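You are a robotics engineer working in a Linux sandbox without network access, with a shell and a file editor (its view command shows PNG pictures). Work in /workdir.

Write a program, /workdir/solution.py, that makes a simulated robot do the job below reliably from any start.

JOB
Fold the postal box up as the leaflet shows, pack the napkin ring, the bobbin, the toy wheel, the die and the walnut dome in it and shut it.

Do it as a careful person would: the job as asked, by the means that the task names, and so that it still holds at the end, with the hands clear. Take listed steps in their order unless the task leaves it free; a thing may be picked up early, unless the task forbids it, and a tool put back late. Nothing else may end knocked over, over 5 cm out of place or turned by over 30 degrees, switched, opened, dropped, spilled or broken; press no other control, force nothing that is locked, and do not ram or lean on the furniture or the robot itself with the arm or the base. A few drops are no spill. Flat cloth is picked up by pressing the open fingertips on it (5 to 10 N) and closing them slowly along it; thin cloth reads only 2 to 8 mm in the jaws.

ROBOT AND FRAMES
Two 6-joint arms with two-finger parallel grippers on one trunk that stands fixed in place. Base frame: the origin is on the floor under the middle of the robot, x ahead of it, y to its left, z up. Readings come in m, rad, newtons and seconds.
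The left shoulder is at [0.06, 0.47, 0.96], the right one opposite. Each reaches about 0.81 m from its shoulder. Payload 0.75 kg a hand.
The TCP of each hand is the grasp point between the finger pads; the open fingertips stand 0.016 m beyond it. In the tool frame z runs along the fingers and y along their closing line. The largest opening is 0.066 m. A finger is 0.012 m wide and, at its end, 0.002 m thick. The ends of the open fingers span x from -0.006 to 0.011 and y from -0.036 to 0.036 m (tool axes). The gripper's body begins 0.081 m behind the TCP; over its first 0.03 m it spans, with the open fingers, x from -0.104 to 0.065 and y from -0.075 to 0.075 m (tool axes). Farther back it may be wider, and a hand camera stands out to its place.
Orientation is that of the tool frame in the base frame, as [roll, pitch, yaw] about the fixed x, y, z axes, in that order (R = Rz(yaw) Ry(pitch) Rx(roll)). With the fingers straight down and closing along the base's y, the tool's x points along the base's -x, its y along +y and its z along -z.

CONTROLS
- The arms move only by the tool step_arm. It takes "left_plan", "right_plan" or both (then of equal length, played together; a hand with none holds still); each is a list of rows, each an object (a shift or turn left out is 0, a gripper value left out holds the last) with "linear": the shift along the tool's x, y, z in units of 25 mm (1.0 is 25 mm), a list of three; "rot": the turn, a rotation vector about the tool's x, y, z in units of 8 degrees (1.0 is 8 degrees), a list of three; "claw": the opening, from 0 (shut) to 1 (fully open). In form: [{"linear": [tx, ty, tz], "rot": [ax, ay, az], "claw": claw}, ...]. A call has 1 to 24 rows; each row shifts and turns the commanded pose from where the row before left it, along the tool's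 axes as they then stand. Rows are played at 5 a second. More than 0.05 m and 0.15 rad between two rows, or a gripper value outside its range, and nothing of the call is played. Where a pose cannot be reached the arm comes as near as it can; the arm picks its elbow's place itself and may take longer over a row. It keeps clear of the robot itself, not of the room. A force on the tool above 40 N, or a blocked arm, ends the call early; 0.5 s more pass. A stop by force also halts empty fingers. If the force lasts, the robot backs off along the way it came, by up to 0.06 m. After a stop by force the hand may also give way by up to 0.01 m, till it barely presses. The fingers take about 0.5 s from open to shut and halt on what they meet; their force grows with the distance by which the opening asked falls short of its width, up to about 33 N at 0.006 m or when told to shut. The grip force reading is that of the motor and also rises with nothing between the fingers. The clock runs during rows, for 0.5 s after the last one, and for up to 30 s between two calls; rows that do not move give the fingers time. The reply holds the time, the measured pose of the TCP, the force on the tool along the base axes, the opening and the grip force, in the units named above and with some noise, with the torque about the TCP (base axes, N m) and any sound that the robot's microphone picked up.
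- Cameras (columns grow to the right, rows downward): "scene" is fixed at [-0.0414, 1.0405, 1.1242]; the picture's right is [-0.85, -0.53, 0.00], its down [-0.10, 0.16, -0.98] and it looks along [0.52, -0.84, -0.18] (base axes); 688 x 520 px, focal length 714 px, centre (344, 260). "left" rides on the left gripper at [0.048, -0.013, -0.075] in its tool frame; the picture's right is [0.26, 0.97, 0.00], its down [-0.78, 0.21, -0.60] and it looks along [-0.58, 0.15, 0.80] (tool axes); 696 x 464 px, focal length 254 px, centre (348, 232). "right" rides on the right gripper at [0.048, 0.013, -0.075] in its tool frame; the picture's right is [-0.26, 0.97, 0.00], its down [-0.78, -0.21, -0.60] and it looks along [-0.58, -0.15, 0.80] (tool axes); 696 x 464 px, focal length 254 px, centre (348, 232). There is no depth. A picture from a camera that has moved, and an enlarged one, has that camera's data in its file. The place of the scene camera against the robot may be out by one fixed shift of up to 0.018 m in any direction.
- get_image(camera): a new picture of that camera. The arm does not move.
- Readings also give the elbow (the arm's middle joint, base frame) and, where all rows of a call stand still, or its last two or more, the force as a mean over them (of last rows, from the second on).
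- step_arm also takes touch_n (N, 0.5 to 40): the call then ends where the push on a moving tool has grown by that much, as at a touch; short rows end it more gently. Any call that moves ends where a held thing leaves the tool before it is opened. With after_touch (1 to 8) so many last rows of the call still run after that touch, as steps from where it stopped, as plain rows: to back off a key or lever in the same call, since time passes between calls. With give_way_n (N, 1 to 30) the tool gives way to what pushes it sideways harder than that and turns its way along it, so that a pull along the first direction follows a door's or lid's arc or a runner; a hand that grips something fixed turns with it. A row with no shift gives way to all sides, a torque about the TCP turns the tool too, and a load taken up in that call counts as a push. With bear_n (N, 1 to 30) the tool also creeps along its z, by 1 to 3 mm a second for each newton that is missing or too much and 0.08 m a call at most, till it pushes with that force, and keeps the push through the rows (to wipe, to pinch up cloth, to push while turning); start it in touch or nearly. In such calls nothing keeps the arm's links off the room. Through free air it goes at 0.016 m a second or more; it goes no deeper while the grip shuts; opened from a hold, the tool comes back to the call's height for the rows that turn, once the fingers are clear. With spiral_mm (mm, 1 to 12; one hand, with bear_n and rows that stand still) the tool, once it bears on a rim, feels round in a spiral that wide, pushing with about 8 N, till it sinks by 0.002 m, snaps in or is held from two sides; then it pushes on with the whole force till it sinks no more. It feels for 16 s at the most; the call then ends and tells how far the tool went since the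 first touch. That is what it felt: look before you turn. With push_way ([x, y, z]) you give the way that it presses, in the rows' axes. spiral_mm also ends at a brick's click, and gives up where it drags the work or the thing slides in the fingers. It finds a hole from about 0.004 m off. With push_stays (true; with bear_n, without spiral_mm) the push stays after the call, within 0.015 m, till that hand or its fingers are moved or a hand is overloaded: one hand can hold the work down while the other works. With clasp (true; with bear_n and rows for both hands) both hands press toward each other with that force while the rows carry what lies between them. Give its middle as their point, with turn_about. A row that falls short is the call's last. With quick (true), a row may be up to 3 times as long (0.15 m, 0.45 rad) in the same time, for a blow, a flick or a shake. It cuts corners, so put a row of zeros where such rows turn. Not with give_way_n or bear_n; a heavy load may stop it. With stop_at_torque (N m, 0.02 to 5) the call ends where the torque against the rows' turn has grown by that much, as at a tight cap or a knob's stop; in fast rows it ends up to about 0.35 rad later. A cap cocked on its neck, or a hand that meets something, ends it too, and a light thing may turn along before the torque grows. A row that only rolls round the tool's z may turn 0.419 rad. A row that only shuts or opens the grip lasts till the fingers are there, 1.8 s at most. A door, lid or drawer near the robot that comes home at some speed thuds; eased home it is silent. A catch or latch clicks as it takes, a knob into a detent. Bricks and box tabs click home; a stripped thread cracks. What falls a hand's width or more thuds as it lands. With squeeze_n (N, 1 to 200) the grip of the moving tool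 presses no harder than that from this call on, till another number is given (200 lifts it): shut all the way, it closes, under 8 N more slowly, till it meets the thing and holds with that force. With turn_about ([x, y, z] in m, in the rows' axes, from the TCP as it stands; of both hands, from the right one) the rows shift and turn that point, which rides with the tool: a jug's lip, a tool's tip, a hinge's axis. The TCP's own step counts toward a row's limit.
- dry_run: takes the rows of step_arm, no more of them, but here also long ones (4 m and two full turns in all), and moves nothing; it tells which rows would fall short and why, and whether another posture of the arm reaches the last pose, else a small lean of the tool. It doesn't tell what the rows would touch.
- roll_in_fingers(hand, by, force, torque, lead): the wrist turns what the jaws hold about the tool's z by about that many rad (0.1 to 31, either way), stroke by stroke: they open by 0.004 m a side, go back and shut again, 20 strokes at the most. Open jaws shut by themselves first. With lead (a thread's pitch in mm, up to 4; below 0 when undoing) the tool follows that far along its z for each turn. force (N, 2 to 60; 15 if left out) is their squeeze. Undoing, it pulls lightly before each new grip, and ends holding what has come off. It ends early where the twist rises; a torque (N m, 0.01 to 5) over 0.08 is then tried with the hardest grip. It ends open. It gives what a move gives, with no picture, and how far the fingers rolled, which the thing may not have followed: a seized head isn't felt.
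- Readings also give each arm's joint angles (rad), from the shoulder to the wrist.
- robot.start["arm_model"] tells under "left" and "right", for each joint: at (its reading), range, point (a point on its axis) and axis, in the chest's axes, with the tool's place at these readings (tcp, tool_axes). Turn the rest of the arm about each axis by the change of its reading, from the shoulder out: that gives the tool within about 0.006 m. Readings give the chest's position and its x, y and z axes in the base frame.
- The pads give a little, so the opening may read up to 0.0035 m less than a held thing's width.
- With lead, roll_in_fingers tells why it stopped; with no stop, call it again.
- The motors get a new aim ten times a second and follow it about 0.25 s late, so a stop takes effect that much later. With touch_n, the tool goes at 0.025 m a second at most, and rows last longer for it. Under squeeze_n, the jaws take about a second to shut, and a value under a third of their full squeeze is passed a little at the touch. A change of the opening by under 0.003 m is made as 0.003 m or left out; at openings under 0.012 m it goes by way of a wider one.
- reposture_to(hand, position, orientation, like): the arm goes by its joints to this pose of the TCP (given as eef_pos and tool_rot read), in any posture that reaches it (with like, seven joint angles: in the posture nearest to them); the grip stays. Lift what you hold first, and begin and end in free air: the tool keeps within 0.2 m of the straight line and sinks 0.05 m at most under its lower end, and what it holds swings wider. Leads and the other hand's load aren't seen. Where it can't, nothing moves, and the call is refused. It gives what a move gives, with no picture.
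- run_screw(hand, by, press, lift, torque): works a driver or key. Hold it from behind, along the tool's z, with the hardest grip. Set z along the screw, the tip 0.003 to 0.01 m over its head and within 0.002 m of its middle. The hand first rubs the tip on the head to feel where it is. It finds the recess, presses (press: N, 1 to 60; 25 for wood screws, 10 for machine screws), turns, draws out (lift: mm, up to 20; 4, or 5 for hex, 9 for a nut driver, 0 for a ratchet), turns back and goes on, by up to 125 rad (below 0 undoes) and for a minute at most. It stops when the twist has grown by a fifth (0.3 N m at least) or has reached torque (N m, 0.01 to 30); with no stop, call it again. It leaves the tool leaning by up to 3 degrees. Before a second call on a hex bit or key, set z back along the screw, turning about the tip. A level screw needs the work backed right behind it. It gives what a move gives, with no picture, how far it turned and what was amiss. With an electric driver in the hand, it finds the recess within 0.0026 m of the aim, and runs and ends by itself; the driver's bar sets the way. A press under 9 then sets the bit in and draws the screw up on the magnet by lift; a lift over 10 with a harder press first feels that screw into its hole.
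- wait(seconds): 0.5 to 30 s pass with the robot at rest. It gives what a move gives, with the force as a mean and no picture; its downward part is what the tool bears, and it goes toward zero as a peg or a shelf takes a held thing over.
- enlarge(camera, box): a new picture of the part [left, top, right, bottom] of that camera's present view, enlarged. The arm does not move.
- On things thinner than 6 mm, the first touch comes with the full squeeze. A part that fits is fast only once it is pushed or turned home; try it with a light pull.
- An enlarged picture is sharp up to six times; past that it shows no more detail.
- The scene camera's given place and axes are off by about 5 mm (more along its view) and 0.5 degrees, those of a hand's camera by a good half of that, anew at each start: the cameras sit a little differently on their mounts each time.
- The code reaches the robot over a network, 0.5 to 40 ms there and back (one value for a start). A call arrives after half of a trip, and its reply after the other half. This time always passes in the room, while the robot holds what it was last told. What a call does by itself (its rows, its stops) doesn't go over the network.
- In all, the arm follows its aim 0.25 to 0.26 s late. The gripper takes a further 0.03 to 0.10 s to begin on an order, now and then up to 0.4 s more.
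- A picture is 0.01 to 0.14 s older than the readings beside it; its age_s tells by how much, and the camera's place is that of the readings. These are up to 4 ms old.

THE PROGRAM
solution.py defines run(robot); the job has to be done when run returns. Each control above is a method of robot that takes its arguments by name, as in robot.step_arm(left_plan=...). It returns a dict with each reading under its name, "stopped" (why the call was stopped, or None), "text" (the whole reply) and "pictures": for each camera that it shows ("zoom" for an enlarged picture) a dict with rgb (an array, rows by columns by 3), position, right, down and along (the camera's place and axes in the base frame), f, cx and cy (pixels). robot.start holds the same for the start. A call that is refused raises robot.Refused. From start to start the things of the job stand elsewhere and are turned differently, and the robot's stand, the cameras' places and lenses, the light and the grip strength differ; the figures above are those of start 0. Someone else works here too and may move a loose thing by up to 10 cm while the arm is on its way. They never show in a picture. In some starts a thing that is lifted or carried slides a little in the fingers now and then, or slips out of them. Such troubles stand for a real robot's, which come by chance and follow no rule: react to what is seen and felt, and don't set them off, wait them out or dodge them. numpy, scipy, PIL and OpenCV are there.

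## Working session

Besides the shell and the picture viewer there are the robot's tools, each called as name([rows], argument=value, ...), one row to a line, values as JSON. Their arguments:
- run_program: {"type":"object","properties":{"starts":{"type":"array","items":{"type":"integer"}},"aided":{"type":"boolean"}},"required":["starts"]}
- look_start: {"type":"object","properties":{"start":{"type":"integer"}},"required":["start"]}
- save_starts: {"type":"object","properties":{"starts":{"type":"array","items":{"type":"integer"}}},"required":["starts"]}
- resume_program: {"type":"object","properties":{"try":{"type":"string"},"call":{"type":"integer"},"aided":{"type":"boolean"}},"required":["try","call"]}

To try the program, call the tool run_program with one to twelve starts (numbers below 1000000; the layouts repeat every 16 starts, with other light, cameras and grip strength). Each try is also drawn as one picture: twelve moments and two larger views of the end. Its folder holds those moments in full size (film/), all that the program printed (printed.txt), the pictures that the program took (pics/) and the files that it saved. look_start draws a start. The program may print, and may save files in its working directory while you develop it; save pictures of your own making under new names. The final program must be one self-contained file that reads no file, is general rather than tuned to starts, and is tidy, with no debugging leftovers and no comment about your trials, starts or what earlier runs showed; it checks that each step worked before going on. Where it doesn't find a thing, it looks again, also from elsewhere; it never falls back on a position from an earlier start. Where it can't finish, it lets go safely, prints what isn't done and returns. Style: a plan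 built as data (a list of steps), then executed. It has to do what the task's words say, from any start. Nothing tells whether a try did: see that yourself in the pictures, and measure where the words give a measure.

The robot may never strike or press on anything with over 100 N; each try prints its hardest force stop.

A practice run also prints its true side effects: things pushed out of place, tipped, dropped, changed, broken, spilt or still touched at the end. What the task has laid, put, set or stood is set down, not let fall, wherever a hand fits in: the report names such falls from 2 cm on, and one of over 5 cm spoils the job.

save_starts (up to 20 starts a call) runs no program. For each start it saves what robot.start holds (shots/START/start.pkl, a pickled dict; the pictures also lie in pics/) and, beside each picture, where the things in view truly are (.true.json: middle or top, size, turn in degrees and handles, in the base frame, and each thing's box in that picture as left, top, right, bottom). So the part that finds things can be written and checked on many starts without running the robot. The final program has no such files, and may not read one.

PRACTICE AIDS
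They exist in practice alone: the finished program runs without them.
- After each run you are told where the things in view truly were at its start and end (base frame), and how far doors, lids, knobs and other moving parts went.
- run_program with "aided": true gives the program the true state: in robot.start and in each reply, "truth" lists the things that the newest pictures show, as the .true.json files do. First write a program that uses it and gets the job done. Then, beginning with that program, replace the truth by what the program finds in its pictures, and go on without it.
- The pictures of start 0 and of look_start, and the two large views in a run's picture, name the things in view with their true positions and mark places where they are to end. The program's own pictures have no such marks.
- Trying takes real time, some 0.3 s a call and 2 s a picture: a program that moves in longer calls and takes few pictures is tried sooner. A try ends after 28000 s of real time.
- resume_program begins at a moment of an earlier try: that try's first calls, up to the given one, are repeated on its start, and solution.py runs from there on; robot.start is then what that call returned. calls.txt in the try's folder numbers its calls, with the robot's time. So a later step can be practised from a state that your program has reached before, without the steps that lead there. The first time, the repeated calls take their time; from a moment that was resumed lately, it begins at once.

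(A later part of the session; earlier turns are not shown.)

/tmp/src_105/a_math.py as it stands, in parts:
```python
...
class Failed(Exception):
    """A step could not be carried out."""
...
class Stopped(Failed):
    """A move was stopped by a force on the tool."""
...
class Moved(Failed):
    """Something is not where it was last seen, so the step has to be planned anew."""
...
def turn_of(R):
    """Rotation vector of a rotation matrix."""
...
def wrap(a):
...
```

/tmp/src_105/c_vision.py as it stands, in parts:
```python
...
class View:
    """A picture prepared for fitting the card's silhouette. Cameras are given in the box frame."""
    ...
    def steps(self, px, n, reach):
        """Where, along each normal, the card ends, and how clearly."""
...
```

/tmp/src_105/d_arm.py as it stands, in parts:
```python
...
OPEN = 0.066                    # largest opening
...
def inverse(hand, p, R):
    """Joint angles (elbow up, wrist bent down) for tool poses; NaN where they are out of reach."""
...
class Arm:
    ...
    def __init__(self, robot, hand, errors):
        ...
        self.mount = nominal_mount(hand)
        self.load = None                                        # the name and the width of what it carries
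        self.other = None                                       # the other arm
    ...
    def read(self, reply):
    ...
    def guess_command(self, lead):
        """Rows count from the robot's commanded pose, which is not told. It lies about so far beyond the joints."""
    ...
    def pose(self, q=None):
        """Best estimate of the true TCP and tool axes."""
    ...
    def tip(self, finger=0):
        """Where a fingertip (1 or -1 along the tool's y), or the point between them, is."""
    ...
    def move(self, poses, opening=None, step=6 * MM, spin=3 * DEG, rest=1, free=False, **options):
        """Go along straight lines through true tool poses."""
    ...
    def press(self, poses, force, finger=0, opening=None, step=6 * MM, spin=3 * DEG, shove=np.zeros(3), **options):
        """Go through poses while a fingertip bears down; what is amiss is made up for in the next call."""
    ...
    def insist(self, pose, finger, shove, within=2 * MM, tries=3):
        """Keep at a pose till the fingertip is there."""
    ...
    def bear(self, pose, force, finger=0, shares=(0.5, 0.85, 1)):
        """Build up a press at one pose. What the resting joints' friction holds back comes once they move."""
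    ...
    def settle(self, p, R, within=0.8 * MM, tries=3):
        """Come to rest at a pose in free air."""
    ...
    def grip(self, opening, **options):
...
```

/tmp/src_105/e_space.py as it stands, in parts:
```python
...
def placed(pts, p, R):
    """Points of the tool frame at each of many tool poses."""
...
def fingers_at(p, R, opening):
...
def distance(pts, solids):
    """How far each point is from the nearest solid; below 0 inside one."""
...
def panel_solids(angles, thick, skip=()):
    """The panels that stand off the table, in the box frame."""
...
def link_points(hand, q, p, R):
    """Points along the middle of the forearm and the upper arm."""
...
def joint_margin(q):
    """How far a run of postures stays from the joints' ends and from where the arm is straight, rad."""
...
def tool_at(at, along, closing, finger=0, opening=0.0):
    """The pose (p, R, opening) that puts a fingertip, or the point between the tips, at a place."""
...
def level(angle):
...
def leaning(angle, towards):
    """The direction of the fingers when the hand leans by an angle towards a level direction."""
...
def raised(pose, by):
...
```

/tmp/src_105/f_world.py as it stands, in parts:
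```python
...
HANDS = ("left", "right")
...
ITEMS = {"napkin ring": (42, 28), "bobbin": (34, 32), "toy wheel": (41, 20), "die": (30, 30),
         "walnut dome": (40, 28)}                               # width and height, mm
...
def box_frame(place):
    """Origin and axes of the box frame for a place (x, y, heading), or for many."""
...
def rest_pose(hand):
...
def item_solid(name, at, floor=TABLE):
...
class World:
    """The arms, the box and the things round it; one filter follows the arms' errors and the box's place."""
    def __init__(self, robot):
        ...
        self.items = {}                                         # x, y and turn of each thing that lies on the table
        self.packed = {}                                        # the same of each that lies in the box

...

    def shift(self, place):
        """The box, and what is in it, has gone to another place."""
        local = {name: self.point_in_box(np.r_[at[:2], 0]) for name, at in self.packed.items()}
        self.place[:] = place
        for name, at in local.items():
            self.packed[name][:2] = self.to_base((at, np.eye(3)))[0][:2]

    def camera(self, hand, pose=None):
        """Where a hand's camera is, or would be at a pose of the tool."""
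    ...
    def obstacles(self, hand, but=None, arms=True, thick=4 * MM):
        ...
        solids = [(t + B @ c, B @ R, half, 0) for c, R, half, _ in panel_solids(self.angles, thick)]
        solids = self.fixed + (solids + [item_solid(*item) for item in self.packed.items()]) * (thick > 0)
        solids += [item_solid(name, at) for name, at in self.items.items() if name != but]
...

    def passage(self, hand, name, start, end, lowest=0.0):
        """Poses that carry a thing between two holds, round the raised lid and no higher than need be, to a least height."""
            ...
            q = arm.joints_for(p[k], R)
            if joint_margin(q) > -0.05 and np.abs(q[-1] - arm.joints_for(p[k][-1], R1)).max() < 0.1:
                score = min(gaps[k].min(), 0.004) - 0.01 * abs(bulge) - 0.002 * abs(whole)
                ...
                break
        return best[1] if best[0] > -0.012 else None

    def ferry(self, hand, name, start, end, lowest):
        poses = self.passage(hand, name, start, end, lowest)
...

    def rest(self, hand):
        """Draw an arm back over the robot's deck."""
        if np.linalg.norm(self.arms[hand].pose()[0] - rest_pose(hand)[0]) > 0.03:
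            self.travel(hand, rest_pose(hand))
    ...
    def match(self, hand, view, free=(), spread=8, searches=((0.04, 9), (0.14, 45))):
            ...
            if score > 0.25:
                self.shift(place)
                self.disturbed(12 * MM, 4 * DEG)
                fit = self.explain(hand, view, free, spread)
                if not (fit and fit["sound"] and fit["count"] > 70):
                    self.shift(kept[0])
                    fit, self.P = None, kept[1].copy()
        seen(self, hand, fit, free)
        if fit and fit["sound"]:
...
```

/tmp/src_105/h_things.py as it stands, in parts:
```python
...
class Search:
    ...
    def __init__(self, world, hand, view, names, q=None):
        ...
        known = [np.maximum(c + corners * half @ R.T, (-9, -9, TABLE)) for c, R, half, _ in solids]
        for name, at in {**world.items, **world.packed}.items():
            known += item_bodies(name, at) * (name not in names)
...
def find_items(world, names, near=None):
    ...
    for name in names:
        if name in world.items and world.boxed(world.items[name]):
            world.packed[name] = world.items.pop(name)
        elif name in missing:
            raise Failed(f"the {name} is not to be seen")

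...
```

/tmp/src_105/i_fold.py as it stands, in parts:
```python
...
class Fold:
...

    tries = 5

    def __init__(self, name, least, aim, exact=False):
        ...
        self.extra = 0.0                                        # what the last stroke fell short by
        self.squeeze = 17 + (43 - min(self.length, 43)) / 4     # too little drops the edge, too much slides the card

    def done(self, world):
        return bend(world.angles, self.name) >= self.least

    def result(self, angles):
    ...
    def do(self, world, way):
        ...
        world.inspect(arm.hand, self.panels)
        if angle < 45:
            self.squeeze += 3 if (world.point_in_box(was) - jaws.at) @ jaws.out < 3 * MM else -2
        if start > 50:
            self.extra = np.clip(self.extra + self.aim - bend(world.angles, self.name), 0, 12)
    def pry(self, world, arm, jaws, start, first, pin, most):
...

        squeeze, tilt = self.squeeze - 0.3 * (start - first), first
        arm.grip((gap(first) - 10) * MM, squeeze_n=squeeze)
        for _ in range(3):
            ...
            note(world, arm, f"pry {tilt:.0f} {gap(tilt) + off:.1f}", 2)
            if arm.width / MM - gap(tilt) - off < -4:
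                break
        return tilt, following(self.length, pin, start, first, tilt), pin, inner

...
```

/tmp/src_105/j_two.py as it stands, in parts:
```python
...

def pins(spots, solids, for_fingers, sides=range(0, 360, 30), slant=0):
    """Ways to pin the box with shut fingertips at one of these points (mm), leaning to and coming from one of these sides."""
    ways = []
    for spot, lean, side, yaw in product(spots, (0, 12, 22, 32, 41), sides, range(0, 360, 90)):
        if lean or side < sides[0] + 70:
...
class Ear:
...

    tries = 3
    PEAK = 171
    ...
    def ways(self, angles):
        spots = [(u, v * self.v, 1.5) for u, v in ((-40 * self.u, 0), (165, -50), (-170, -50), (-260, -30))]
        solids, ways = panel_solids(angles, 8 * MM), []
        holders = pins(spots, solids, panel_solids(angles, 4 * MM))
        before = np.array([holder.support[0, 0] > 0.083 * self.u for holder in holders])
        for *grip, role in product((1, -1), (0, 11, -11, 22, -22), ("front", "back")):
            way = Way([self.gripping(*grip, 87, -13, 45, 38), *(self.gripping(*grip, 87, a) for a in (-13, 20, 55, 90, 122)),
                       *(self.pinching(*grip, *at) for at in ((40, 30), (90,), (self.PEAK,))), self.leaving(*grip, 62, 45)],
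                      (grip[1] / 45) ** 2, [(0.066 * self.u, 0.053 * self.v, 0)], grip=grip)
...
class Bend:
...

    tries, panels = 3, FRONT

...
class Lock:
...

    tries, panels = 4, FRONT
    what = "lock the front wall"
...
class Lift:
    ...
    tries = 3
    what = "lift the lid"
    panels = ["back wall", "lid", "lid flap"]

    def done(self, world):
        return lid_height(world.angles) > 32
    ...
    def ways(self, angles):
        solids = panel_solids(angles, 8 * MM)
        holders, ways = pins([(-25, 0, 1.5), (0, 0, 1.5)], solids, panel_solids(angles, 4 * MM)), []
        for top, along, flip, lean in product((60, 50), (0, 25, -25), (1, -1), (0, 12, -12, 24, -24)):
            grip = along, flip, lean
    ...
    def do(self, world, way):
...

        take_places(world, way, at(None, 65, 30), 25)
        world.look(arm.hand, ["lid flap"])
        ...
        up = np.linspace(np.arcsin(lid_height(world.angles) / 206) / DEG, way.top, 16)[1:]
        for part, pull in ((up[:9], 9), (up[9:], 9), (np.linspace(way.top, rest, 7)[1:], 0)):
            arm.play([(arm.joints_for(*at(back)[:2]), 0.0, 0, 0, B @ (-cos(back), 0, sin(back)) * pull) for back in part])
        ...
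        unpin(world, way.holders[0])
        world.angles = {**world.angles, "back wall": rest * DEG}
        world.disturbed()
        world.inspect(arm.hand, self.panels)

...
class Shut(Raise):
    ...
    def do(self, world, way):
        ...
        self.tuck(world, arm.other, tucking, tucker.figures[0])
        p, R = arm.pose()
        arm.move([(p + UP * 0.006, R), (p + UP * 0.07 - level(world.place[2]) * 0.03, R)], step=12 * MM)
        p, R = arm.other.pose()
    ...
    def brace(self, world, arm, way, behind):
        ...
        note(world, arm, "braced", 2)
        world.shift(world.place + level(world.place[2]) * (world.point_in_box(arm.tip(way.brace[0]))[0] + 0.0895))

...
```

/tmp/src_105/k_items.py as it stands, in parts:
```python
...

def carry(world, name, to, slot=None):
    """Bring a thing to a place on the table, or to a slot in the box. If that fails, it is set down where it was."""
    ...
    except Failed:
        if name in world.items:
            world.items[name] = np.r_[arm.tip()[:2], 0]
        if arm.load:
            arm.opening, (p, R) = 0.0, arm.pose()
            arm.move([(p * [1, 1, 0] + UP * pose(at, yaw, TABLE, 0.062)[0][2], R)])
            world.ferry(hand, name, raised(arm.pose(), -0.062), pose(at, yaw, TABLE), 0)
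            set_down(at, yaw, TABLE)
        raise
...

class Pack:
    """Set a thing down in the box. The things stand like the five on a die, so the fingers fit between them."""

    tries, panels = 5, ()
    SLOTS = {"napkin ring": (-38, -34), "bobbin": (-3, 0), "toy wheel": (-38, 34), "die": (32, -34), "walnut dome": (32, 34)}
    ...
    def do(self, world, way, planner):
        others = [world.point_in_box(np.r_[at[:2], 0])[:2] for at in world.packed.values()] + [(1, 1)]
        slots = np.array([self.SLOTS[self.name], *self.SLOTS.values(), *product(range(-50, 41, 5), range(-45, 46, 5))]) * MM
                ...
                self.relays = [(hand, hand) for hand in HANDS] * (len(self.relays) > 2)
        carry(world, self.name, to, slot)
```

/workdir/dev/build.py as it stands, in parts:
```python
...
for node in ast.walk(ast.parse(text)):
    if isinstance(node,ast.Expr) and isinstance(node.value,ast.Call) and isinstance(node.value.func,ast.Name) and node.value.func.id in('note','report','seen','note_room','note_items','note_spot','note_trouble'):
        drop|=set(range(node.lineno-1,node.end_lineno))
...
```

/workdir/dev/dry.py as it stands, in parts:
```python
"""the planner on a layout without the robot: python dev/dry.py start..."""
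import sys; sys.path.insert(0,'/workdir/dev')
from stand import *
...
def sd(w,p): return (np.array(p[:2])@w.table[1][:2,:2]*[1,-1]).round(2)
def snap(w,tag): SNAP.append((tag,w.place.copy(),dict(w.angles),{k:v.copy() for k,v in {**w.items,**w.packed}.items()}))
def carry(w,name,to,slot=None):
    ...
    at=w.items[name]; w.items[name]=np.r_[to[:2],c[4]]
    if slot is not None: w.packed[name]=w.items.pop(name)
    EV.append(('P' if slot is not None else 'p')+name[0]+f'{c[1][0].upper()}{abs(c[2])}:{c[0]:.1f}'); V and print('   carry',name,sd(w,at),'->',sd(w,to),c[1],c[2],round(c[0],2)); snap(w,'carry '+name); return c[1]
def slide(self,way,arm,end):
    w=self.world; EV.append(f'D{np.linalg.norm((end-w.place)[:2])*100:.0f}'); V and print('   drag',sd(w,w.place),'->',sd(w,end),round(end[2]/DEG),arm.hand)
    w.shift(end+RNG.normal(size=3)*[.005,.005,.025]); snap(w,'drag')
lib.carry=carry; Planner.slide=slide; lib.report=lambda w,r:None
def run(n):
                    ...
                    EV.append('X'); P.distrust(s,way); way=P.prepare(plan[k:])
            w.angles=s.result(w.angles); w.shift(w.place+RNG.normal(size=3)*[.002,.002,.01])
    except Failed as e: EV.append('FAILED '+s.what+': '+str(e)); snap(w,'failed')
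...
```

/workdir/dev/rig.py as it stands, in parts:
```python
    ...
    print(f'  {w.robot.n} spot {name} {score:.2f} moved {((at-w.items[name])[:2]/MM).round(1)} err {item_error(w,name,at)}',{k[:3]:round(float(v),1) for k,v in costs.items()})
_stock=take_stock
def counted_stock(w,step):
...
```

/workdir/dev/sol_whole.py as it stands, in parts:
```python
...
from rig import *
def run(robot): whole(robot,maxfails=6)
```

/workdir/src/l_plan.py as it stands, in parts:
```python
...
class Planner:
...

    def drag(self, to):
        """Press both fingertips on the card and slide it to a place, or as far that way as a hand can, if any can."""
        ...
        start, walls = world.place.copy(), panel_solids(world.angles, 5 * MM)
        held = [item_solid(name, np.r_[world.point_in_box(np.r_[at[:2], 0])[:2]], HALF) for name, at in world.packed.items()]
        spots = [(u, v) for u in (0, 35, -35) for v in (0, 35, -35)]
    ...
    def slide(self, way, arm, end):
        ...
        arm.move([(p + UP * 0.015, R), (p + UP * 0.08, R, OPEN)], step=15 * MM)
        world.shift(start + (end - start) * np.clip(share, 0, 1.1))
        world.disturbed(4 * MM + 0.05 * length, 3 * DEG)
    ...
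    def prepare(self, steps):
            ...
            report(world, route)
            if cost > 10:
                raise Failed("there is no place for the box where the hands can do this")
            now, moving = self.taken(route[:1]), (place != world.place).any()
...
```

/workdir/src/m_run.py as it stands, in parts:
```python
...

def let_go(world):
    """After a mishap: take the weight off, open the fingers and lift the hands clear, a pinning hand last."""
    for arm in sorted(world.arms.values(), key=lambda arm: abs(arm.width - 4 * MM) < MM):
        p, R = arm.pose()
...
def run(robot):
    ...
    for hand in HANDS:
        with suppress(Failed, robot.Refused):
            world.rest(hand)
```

```bash
cd /workdir && python - <<'E'
import sys; sys.path.insert(0,'/workdir/dev')
from ed import *
# A: prying
f='src/i_fold.py'
sub(f,"    tries = 5\n","    tries = 8\n")
sub(f,"        self.squeeze = 17 + (43 - min(self.length, 43)) / 4     # too little drops the edge, too much slides the card\n",
      "        self.harder = 0.0                                       # too light a pinch drops the edge, too hard slides the card\n")
sub(f,"""        if angle < 45:
            self.squeeze += 3 if (world.point_in_box(was) - jaws.at) @ jaws.out < 3 * MM else -2
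""","""        if bend(world.angles, self.name) < 5:
            slid = (world.point_in_box(was) - jaws.at) @ jaws.out > 3 * MM
            self.harder = -2 if slid or self.harder > 4 else self.harder + 2.5
""")
sub(f,"        squeeze, tilt = self.squeeze - 0.3 * (start - first), first\n",
      "        squeeze, tilt = 17 + max(43 - self.length, 0) / 4 + self.harder * (start < 5) - 0.3 * (start - first), first\n")
sub(f,"""            if arm.width / MM - gap(tilt) - off < -4:
                break
""","""            lost = arm.width / MM - gap(tilt) - off
            if lost < -3 and arm.squeeze > 7 and arm.width > arm.opening + 2 * MM:      # the card has slid, but is still held
                pin, squeeze = pin + lost, squeeze - 3
            elif lost < -4:
                break
""")
# tries
f='src/j_two.py'
s=open(f).read().replace("tries = 3","tries = 5").replace("tries, panels = 3,","tries, panels = 5,").replace("tries, panels = 4,","tries, panels = 6,"); open(f,'w').write(s)
# B: lift
sub(f,"""    def done(self, world):
        return lid_height(world.angles) > 32
""","""    def done(self, world):
        return lid_height(world.angles) > 32 and bend(world.angles, "back wall") > 6
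""")
sub(f,"""        solids = panel_solids(angles, 8 * MM)
        holders, ways = pins([(-25, 0, 1.5), (0, 0, 1.5)], solids, panel_solids(angles, 4 * MM)), []
""","""        solids, ways = panel_solids(angles, 8 * MM), []
        lifted_lid = panel_solids({**angles, "back wall": 60 * DEG, "lid": 0.0}, 8 * MM)
        holders = pins([(u, 0, 1.5) for u in (-55, -30, 0)], solids + lifted_lid, panel_solids(angles, 4 * MM))
        for holder in holders:                                  # far from the back wall, the base lifts with it
            holder.cost += 6 * (holder.support[0, 0] + 0.055)
""")
sub(f,"take_places(world, way, at(None, 65, 30), 25)","take_places(world, way, at(None, 65, 30), 27)")
sub(f,"((up[:9], 9), (up[9:], 9), (np.linspace(way.top, rest, 7)[1:], 0))","((up[:9], 9), (up[9:], self.pull), (np.linspace(way.top, rest, 7)[1:], 0))")
sub(f,"""    what = "lift the lid"
    panels = ["back wall", "lid", "lid flap"]
""","""    what = "lift the lid"
    panels = ["back wall", "lid", "lid flap"]
    pull = 12
""")
sub(f,"""        world.angles = {**world.angles, "back wall": rest * DEG}
        world.disturbed()
""","""        world.angles, self.pull = {**world.angles, "back wall": rest * DEG}, min(self.pull + 3, 18)
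        world.disturbed()
""")
sub(f,"world.shift(world.place + level(world.place[2]) * (world.point_in_box(arm.tip(way.brace[0]))[0] + 0.0895))",
      "world.place[:] += level(world.place[2]) * (world.point_in_box(arm.tip(way.brace[0]))[0] + 0.0895)")
# D: packed things in the box frame
f='src/f_world.py'
sub(f,"# the same of each that lies in the box","# the same of each that lies in the box, box frame")
between(f,"    def shift(self, place):","    def camera(self",'''    def note_place(self, name, at):
        """Record where a thing is, on the table or in the box."""
        self.items[name] = at
        if self.boxed(at):
            self.packed[name] = np.r_[self.point_in_box(self.items.pop(name) * [1, 1, 0])[:2], at[2] - self.place[2]]

    def contents(self):
        """Where the things in the box are in the base frame."""
        return {name: at @ box_frame(self.place)[1].T + self.place for name, at in self.packed.items()}

'''.replace('note_place','record'))
sub(f,"for item in self.packed.items()]","for item in self.contents().items()]")
sub(f,"                self.shift(place)\n","                self.place[:] = place\n")
sub(f,"""                    self.shift(kept[0])
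                    fit, self.P = None, kept[1].copy()
""","""                    fit, self.place[:], self.P = None, kept[0], kept[1].copy()
""")
sub(f,"        self.shift(place)\n","        self.place[:] = place\n")
sub(f,"def passage(self, hand, name, start, end, lowest=0.0):","def passage(self, hand, name, start, end, lowest, slack=0.0):")
sub(f,"if joint_margin(q) > -0.05 and","if joint_margin(q) > -0.05 - 5 * slack and")
sub(f,"return best[1] if best[0] > -0.012 else None","return best[1] if best[0] > -0.012 - slack else None")
between(f,"    def ferry(self","    def rest(self","")
sub(f,"        if np.linalg.norm(self.arms[hand].pose()[0] - rest_pose(hand)[0]) > 0.03:","        if np.linalg.norm(self.arms[hand].pose()[0] - rest_pose(hand)[0]) > 0.03 and not self.arms[hand].load:")
f='src/h_things.py'
sub(f,"{**world.items, **world.packed}","{**world.items, **world.contents()}")
sub(f,"""        if name in world.items and world.boxed(world.items[name]):
            world.packed[name] = world.items.pop(name)
        elif name in missing:
            raise""","""        if name in world.items:
            world.record(name, world.items[name])
        if name in missing and name not in world.packed:
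            raise""")
f='src/l_plan.py'
sub(f,"[item_solid(name, np.r_[world.point_in_box(np.r_[at[:2], 0])[:2]], HALF) for name, at in world.packed.items()]","[item_solid(name, at, HALF) for name, at in world.packed.items()]")
sub(f,"world.shift(start + (end - start) * np.clip(share, 0, 1.1))","world.place[:] = start + (end - start) * np.clip(share, 0, 1.1)")
sub('src/d_arm.py',"# the name and the width of what it carries","# the name and the width of what it carries, and its way")
f='src/k_items.py'
between(f,"def carry(world","class Pack:",'''def set_down(world, arm, hold, sure=False):
    """Lower what a hand carries, open the fingers as far as there is room, and go up. Unless sure, feel for things under it."""
    name, (p, R) = arm.load[0], hold
    arm.move([raised(hold, 12 * MM)], free=True)
    arm.move([raised(hold, -MM)], step=3 * MM)
    arm.insist((*raised(hold, -MM), arm.opening), 0, np.zeros(3), within=4 * MM)
    if arm.pose()[0][2] > p[2] + 10 * MM and not sure:
        raise Failed(f"something is under the {name}")
    arm.load, solids = None, world.obstacles(arm.hand, name, arms=False, thick=HALF)
    roomy = [by for by in (0.02, 0.014) if distance(fingers_at(*arm.pose(), arm.width + by), solids).min() > 3 * MM]
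    world.record(name, np.r_[(arm.tip() - R[:, 2] * GRIPS[name][1] * MM)[:2], np.arctan2(R[1, 1], R[0, 1])])
    arm.grip(min(OPEN, arm.width + max(roomy, default=0.009)), squeeze_n=200)
    arm.move([raised(hold, 0.035), (hovering(p, R), R)], step=10 * MM)
    note(world, arm, "left " + name, 2)


def put_back(world, arm):
    """Take what a hand carries back the way it came, or failing that, set it down where it is."""
    (hold, *way), (p, R) = arm.load[2], arm.pose()
    k = np.argmin([np.linalg.norm((at - p)[:2]) + 0.03 * np.linalg.norm(turn_of(axes_at.T @ R)) for at, axes_at in way])
    try:
        arm.move([(np.r_[p[:2], way[k][0][2]], R)], step=8 * MM, rest=0)
        arm.move(way[k::-2] + way[:1], step=25 * MM, spin=8 * DEG, free=True)
    except Failed:
        hold = np.r_[arm.pose()[0][:2], hold[0][2]], arm.pose()[1]
    if arm.load:
        set_down(world, arm, hold, sure=True)


def carry(world, name, to, slot=None):
    """Bring a thing to a place on the table, or to a slot in the box. Gives the hand that did it."""
    width, floor = ITEMS[name][0] * MM, TABLE + 2 * HALF * (slot is not None)
    choice = transport(world, name, picks(world, name), to, floor)
    if choice is None:
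        raise Failed(f"no hand can bring the {name} there")
    _, hand, lean, yaw, last_yaw = choice
    arm, was = world.arms[hand], world.items[name].copy()

    def hold_at(at, yaw, level_of=TABLE):
        return tuple(part[0] for part in holding(name, at, lean, [yaw], level_of))

    world.rest(arm.other.hand)
    p, R = hold_at(was, yaw)
    world.travel(hand, (hovering(p, R), R, OPEN))
    spot(world, hand, name)
    at = world.items[name]
    if name == "die":
        askew = wrap(4 * (at[2] - yaw)) / 4
        yaw += askew - np.clip(askew, -16 * DEG, 16 * DEG)
    hold = hold_at(at, yaw)
    way = world.passage(hand, name, hold, hold_at(to, last_yaw), 0.05 * (slot is not None), 6 * MM)
    if np.linalg.norm((at - was)[:2]) > 15 * MM or not way:
        raise Moved(f"the {name} has moved")
    arm.move([(*raised(hold, 0.03), min(OPEN, width + 0.022))], free=True)
    arm.move([hold], free=True)
    arm.grip(0, squeeze_n=18)
    note(world, arm, "took " + name, 2)
    if not width - 14 * MM < arm.width < width + 6 * MM:
        raise Failed(f"the {name} is not in the fingers")
    high = arm.pose()[0][2] - hold[0][2]
    way = [raised(pose, high) for pose in (hold, *way)]
    arm.load = name, arm.width, way
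    try:
        arm.move(way[1:2], step=8 * MM, rest=0)
        arm.move(way[3::2], step=25 * MM, spin=8 * DEG, free=True)
        if slot is not None:
            heading, up = world.place[2], arm.tip()[2] - TABLE - GRIPS[name][0] * MM
            world.look(hand, held=[body + UP * up for body in item_bodies(name, arm.tip())])
            to, last_yaw = world.to_base((np.r_[slot, 0], np.eye(3)))[0], last_yaw + world.place[2] - heading
        set_down(world, arm, hold_at(to, last_yaw, floor + high))
    except Failed:
        if name in world.items and not arm.load:                # it has slipped out here
            world.items[name] = np.r_[arm.tip()[:2], 0]
        raise
    return hand


''')
sub(f,"tries, panels = 5, ()","tries, panels = 8, ()")
sub(f,"[world.point_in_box(np.r_[at[:2], 0])[:2] for at in world.packed.values()] + [(1, 1)]","[at[:2] for at in world.packed.values()] + [(1, 1)]")
sub(f,"        carry(world, self.name, to, slot)","        hand = carry(world, self.name, to, slot)\n        note_packed(world, hand, self.name)")
f='src/m_run.py'
sub(f,'''    """After a mishap: take the weight off, open the fingers and lift the hands clear, a pinning hand last."""
''','''    """After a mishap: set down what is carried, open the fingers and lift the hands clear, a pinning hand last."""
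''')
sub(f,"""        p, R = arm.pose()
        if arm.load or arm.tip()""","""        if arm.load:
            put_back(world, arm)
            continue
        p, R = arm.pose()
        if arm.tip()""")
sub(f,"""        let_go(world)
    for hand in HANDS:""","""        with suppress(Failed, robot.Refused):
            let_go(world)
    for hand in HANDS:""")
# C: a thing that no hand can take
f='src/l_plan.py'
sub(f,"    def drag(self, to):",'''    def draw_out(self, name):
        """Put shut fingertips on a thing that is too hemmed in to be taken, or into the ring, and draw it out."""
        def ease(at):
            world.items[name] = np.r_[at, was[2]]
            return max((score.max() for score, _ in picks(world, name).values()), default=0)

        world, was, ring = self.world, self.world.items[name], name == "napkin ring"
        solids, apart = world.obstacles("left", name, arms=False), np.linalg.norm(self.spots - was[:2], axis=1)
        tracks = np.linspace(np.c_[self.spots * 0 + was[:2], 0 * apart], np.c_[self.spots, 0 * apart], 6, axis=1)
        room = distance(tracks + UP * (TABLE + 0.014), solids)
        merit = np.max([self.reach(*key) for key in product(HANDS, LEANS)], 0) + 10 * np.minimum(room[:, -1], 0.08) - 4 * apart
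        merit *= (room.min(1) > min(room[0, 0] - 3 * MM, 0.025)) & (np.abs(apart - 0.09) < 0.06)
        ways, best = pins([(0, 0, 17 if ring else ITEMS[name][1] - 1.5)], (), (), range(0, 360, 15)), (0, None)
        ways = [(way, hand) for way, hand in product(ways, HANDS) if fitness(way, hand, tracks[0, :1], world, solids)[0] > 0]
        for k in np.argsort(-merit)[:12 * bool(ways)]:
            scores = [fitness(way, hand, tracks[k], world, solids).min() for way, hand in ways]
            score = min(ease(self.spots[k]), 3 * max(scores)) * (merit[k] > 0)
            best = max(best, (score, tracks[k], *ways[np.argmax(scores)]), key=lambda option: option[0])
        world.items[name] = was
        if best[1] is None:
            return False
        _, track, way, hand = best
        arm, poses = world.arms[hand], [(t + way.p[1], way.R[1], way.opening[1]) for t in box_frame(track)[0]]
        world.rest(arm.other.hand)
        world.travel(hand, raised(poses[0], 0.06))
        arm.settle(*raised(poses[0], 0.022)[:2], tries=2)
        arm.move(poses[:1], step=4 * MM, rest=0)
        arm.bear(poses[0], 9 * (not ring))
        for part in np.array_split(np.arange(1, 6), 2):
            arm.press([poses[k] for k in part], 9 * (not ring))
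            note(world, arm, "draw", 2)
        world.items[name] = np.r_[arm.tip()[:2], was[2]]
        arm.move([raised(arm.pose(), 0.06)])
        find_items(world, list(world.items))
        return True

    def drag(self, to):''')
sub(f,"""            if cost > 10:
                raise""","""            if cost > 10 and isinstance(steps[0], Pack) and self.draw_out(steps[0].name):
                raise Stopped(f"the {steps[0].name} first had to be drawn out")
            if cost > 10:
                raise""")
f='dev/dry.py'
s=open(f).read().replace("w.shift(end+RNG.normal(size=3)*[.005,.005,.025])","w.place[:]=end+RNG.normal(size=3)*[.005,.005,.025]").replace("w.shift(w.place+RNG.normal(size=3)*[.002,.002,.01])","w.place[:]+=RNG.normal(size=3)*[.002,.002,.01]").replace("if slot is not None: w.packed[name]=w.items.pop(name)","w.record(name,w.items[name])").replace("**w.packed}","**w.contents()}").replace("lib.report=lambda w,r:None","lib.report=lambda w,r:None; lib.note_packed=lambda *a:None"); open(f,'w').write(s)
f='dev/rig.py'
sub(f,"_stock=take_stock","""def note_packed(w,hand,name):
    was=w.contents().get(name)
    if was is None: print('  NOT BOXED',name); return
    s=Search(w,hand,View(w.picture(hand)),[name]); score,at=s.fit(name,was); SHOTS[-1]['name']=name
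    print(f'  {w.robot.n} packed {name} {score:.2f} moved {((at-was)[:2]/MM).round(1)} err {item_error(w,name,at)}')
lib.note_packed=note_packed
_stock=take_stock""")
sub('dev/build.py',"'note_trouble')","'note_trouble','note_packed')")
E
sed -i 's/maxfails=6/maxfails=14/' dev/sol_whole.py
cat > /tmp/r2.py <<'E'
import sys; sys.path.insert(0,'/workdir/dev')
from at import *
w,k,true=at_mark('105_start17',746)
w.place[:]=np.array([.409,-.008,54*DEG]); w.angles['back wall']=24*DEG
w.items['napkin ring']=np.array([.602,-.230,0]); name='napkin ring'
P=Planner(w)
class X(Exception): pass
def rest(h):
    f=sys._getframe(1).f_locals; print(f['best'][0],f['track'][[0,-1]].round(3),f['hand'],f['way'].R[1].round(2),f['way'].cost,len(f['ways'])); raise X
w.rest=rest
t=time.time()
try: print(P.draw_out(name))
except X: pass
print(time.time()-t)
E
python /tmp/r2.py
```

```text
False
0.31765198707580566
```

```bash
cd /workdir && cat > /tmp/r3.py <<'E'
import sys; sys.path.insert(0,'/workdir/dev')
from at import *
w,k,true=at_mark('105_start17',746)
w.place[:]=np.array([.409,-.008,54*DEG]); w.angles['back wall']=24*DEG
w.items['napkin ring']=np.array([.602,-.230,0]); name='napkin ring'
print(true['leaflet'])
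solids=w.obstacles('left',name,arms=False)
t=np.array([.602,-.23,TABLE+HALF]); res=[]
for lean,side,yaw in product((0,12,22,32,41,50),range(0,360,15),range(0,360,30)):
    at=np.array([0,0,.017])+t
    p,R,o=tool_at(at,leaning(lean*DEG,level(side*DEG)),level((side+yaw)*DEG),0,.004)
    for hand in HANDS:
        q=inverse(hand,p,R)
        if np.isnan(q).any(): continue
        m=joint_margin(q[None]); 
        g=[distance(np.vstack([placed(BODY,p,R),fingers_at(p,R,o)]),[s]).min() for s in (w.fixed[3],w.fixed[-1])]
        l=distance(link_points(hand,q,p,R),solids).min()-.035
        res.append((min(m/.12,min(g)/.015,l/.015),hand,lean,side,yaw,float(m.round(2)),np.round(g,3),round(float(l),3),q.round(2)))
for r in sorted(res,key=lambda r:-r[0])[:14]: print(r)
E
python /tmp/r3.py
```

```text
{'name': 'leaflet', 'centre': [0.423, -0.413, 0.873], 'size': [0.42, 0.193, 0.265], 'yaw': -132.0, 'tilt': 0, 'foot_top_z': [0.74, 1.005]}
(np.float32(0.8232385), 'right', 50, 135, 180, 0.14, array([0.104, 0.012], dtype=float32), 0.051, array([ 0.7 ,  1.08,  1.02, -0.97,  1.18, -2.77]))
(np.float32(0.5516748), 'right', 50, 135, 90, 0.11, array([0.104, 0.008], dtype=float32), 0.052, array([ 0.7 ,  1.1 ,  0.99, -0.97,  1.19, -1.2 ]))
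(np.float32(0.50079775), 'right', 50, 135, 270, 0.12, array([0.104, 0.008], dtype=float32), 0.051, array([ 0.7 ,  1.09,  0.99, -0.97,  1.19,  1.93]))
(np.float32(0.48021874), 'right', 50, 135, 0, 0.09, array([0.104, 0.007], dtype=float32), 0.052, array([ 0.7 ,  1.1 ,  0.97, -0.96,  1.19,  0.35]))
(np.float64(0.4225256027530063), 'right', 41, 135, 180, 0.05, array([0.103, 0.009], dtype=float32), 0.055, array([ 0.66,  1.04,  1.01, -0.8 ,  1.13, -2.9 ]))
(np.float32(0.3389885), 'right', 50, 135, 300, 0.12, array([0.103, 0.005], dtype=float32), 0.051, array([ 0.7 ,  1.09,  0.99, -0.96,  1.19,  1.57]))
(np.float32(0.28798184), 'right', 50, 135, 30, 0.09, array([0.102, 0.004], dtype=float32), 0.052, array([ 0.7 ,  1.1 ,  0.98, -0.96,  1.19, -0.37]))
(np.float32(0.28027892), 'right', 50, 135, 60, 0.1, array([0.103, 0.004], dtype=float32), 0.052, array([ 0.7 ,  1.1 ,  0.98, -0.97,  1.19, -0.85]))
(np.float32(0.23500523), 'right', 50, 135, 120, 0.12, array([0.103, 0.004], dtype=float32), 0.051, array([ 0.7 ,  1.09,  1.  , -0.97,  1.19, -1.56]))
(np.float32(0.22379756), 'right', 41, 135, 90, 0.19, array([0.103, 0.003], dtype=float32), 0.053, array([ 0.66,  1.05,  0.99, -0.8 ,  1.14, -1.33]))
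(np.float32(0.19215643), 'right', 50, 135, 240, 0.13, array([0.103, 0.003], dtype=float32), 0.051, array([ 0.7 ,  1.08,  1.  , -0.97,  1.18,  2.29]))
(np.float32(0.18450916), 'right', 50, 135, 330, 0.11, array([0.102, 0.003], dtype=float32), 0.052, array([ 0.7 ,  1.1 ,  0.98, -0.96,  1.19,  1.08]))
(np.float32(0.07838905), 'right', 50, 135, 210, 0.14, array([0.102, 0.001], dtype=float32), 0.051, array([ 0.7 ,  1.08,  1.01, -0.97,  1.18,  2.78]))
(np.float32(0.064351164), 'right', 50, 135, 150, 0.13, array([0.102, 0.001], dtype=float32), 0.051, array([ 0.7 ,  1.09,  1.01, -0.97,  1.18, -2.04]))
```

```bash
cd /workdir && python - <<'E'
import sys; sys.path.insert(0,'/workdir/dev')
from ed import *
f='src/j_two.py'
sub(f,"def pins(spots, solids, for_fingers, sides=range(0, 360, 30), slant=0):","def pins(spots, solids, for_fingers, sides=range(0, 360, 30), slant=0, leans=(0, 12, 22, 32, 41)):")
sub(f,"product(spots, (0, 12, 22, 32, 41), sides,","product(spots, leans, sides,")
f='src/l_plan.py'
sub(f,'''or into the ring, and draw it out."""''','''and draw it out."""''')
sub(f,'''world, was, ring = self.world, self.world.items[name], name == "napkin ring"''','''world, was, best = self.world, self.world.items[name], (0, None)''')
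sub(f,"""        ways, best = pins([(0, 0, 17 if ring else ITEMS[name][1] - 1.5)], (), (), range(0, 360, 15)), (0, None)
""","""        ways = pins([(0, 0, ITEMS[name][1] - 1.5)], (), (), range(0, 360, 15), leans=(0, 15, 30, 42, 52))
        for way in ways:
            way.cost /= 4
""")
s=open(f).read().replace("9 * (not ring)","9"); open(f,'w').write(s)
E
python /tmp/r2.py
```

```text
0.6710588742792607 [[ 0.602 -0.23   0.   ]
 [ 0.501 -0.143  0.   ]] right [[-0.71 -0.53  0.47]
 [-0.71  0.53 -0.47]
 [ 0.   -0.67 -0.74]] 0.12249999999999998 6
0.7480671405792236
```

```bash
cd /workdir && tail -3 runs/105_start17/calls.txt | cut -c1-150 && cat > solution.py <<'E'
import sys; sys.path.insert(0,'/workdir/dev')
from rig import *
def run(robot):
    w,k=begin(robot,'105_start17',746,maxfails=9,scene=True)
    w.robot.n=843
    for a in w.arms.values(): a.read(robot.start); a.goal=a.q.copy(); a.guess_command(sag(a.q)); a.opening=OPEN
    w.place[:]=np.array([.409,-.008,54*DEG]); w.angles['back wall']=24*DEG
    w.items['napkin ring']=np.array([.602,-.230,0])
    plan=make_plan(); take_stock(w,plan[22])
    OPT['level']=2
    P=Planner(w)
    for name in ('walnut dome','bobbin','toy wheel','die'): print('DRAW',name,w.items[name].round(3)); print(P.draw_out(name),w.items[name].round(3))
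    OPT['level']=1
    _look=World.look; once=[1]
    def look(w,hand,free=(),held=()):
        if len(held) and once: once.pop(); raise Moved('TEST')
        return _look(w,hand,free,held)
    World.look=look
    _tuck=Shut.tuck; once2=[1]
    def tuck(*a):
        if once2: once2.pop(); return
        _tuck(*a)
    Shut.tuck=staticmethod(tuck)
    go(w,23,levels={})
E
```

```text
842 1585.7 s step_arm
843 1585.7 s get_image
844 1590.2 s step_arm
```

resume_program(try="105_start17", call=843, aided=true)

```text
start 17: the program ran to its end; ended at 2544 s after 427 calls; force stops 0; side effects: none; picture: runs/106_start17/film.png
truly, at the start (base frame, m): postal box middle [0.261, -0.195, 0.741], turned 120.0 degrees; napkin ring middle [0.415, 0.015, 0.754], turned -128.0 degrees; postal box inside top [0.26, -0.195, 0.743], turned 120.0 degrees; bobbin middle [0.496, 0.049, 0.756], turned -125.0 degrees; toy wheel middle [0.463, -0.054, 0.75], turned -127.0 degrees; die middle [0.575, -0.016, 0.755], turned -102.0 degrees; walnut dome middle [0.571, -0.095, 0.754], turned -138.0 degrees; leaflet middle [0.423, -0.413, 0.873], turned -132.0 degrees; postal box left front ear middle [0.408, -0.229, 0.741], turned to -0.0 degrees (shut 90.0, open 0.0); postal box front wall middle [0.356, -0.141, 0.741], turned to -0.0 degrees (shut 90.0, open 0.0); postal box left side middle [0.313, -0.284, 0.741], turned to 0.0 degrees (shut 90.0, open 0.0); postal box wall top middle [0.377, -0.129, 0.741], turned to -0.0 degrees (shut 90.0, open 0.0); postal box right front ear middle [0.306, -0.05, 0.741], turned to -0.0 degrees (shut 90.0, open 0.0); postal box inner wall middle [0.398, -0.117, 0.741], turned to 0.0 degrees (shut 90.0, open 0.0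); postal box right side middle [0.21, -0.105, 0.741], turned to 0.0 degrees (shut 90.0, open 0.0); postal box left back ear middle [0.219, -0.337, 0.741], turned to 0.0 degrees (shut 90.0, open 0.0)
truly, at the end (base frame, m): postal box middle [0.405, -0.035, 0.741], turned 155.0 degrees; napkin ring middle [0.522, -0.167, 0.761], turned -135.0 degrees; postal box inside top [0.404, -0.036, 0.743], turned 155.0 degrees; bobbin middle [0.243, -0.401, 0.756], turned 85.0 degrees; toy wheel middle [0.639, 0.079, 0.75], turned -84.0 degrees; die middle [0.565, -0.005, 0.755], turned 93.0 degrees; walnut dome middle [0.568, -0.132, 0.754], turned -142.0 degrees; postal box lid flap middle [0.288, -0.289, 0.837], turned to 56.6 degrees (shut 90.0, open 0.0); postal box left lid wing middle [0.391, -0.246, 0.806], turned to 96.1 degrees (shut 90.0, open 0.0); postal box lid middle [0.321, -0.218, 0.79], turned to -2.2 degrees (shut 90.0, open 0.0); postal box right lid wing middle [0.254, -0.183, 0.806], turned to 96.4 degrees (shut 90.0, open 0.0); leaflet middle [0.423, -0.413, 0.873], turned -132.0 degrees; postal box back wall middle [0.36, -0.131, 0.75], turned to 24.3 degrees (shut 90.0, open 0.0); postal box left back ear middle [0.421, -0.135, 0.762], turned to 87.2 degrees (shut 90.0, open 0.0); postal box right back ear middle [0.317, -0.087, 0.763], turned to 87.0 degrees (shut 90.0, open 0.0); postal box left side middle [0.478, -0.068, 0.763], turned to 91.8 degrees (shut 90.0, open 0.0)
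truly, parts that move: postal box left front ear turns from 90 (shut) to 0 (open) degrees: -0 at the start, -38.3 to 171.5 on the way, 89.6 at the end; postal box front wall turns from 90 (shut) to 0 (open) degrees: -0 at the start, -1.5 to 90.7 on the way, 89.4 at the end; postal box left side turns from 90 (shut) to 0 (open) degrees: 0 at the start, 0 to 151.4 on the way, 91.8 at the end; postal box wall top turns from 90 (shut) to 0 (open) degrees: -0 at the start, -0.3 to 83.4 on the way, 80.9 at the end; postal box right front ear turns from 90 (shut) to 0 (open) degrees: -0 at the start, -29.5 to 169.4 on the way, 89.5 at the end; postal box inner wall turns from 90 (shut) to 0 (open) degrees: 0 at the start, 0 to 154.5 on the way, 98 at the end; postal box right side turns from 90 (shut) to 0 (open) degrees: 0 at the start, 0 to 149.2 on the way, 88.6 at the end; postal box left back ear turns from 90 (shut) to 0 (open) degrees: 0 at the start, -38.8 to 170.5 on the way, 87.2 at the end
```

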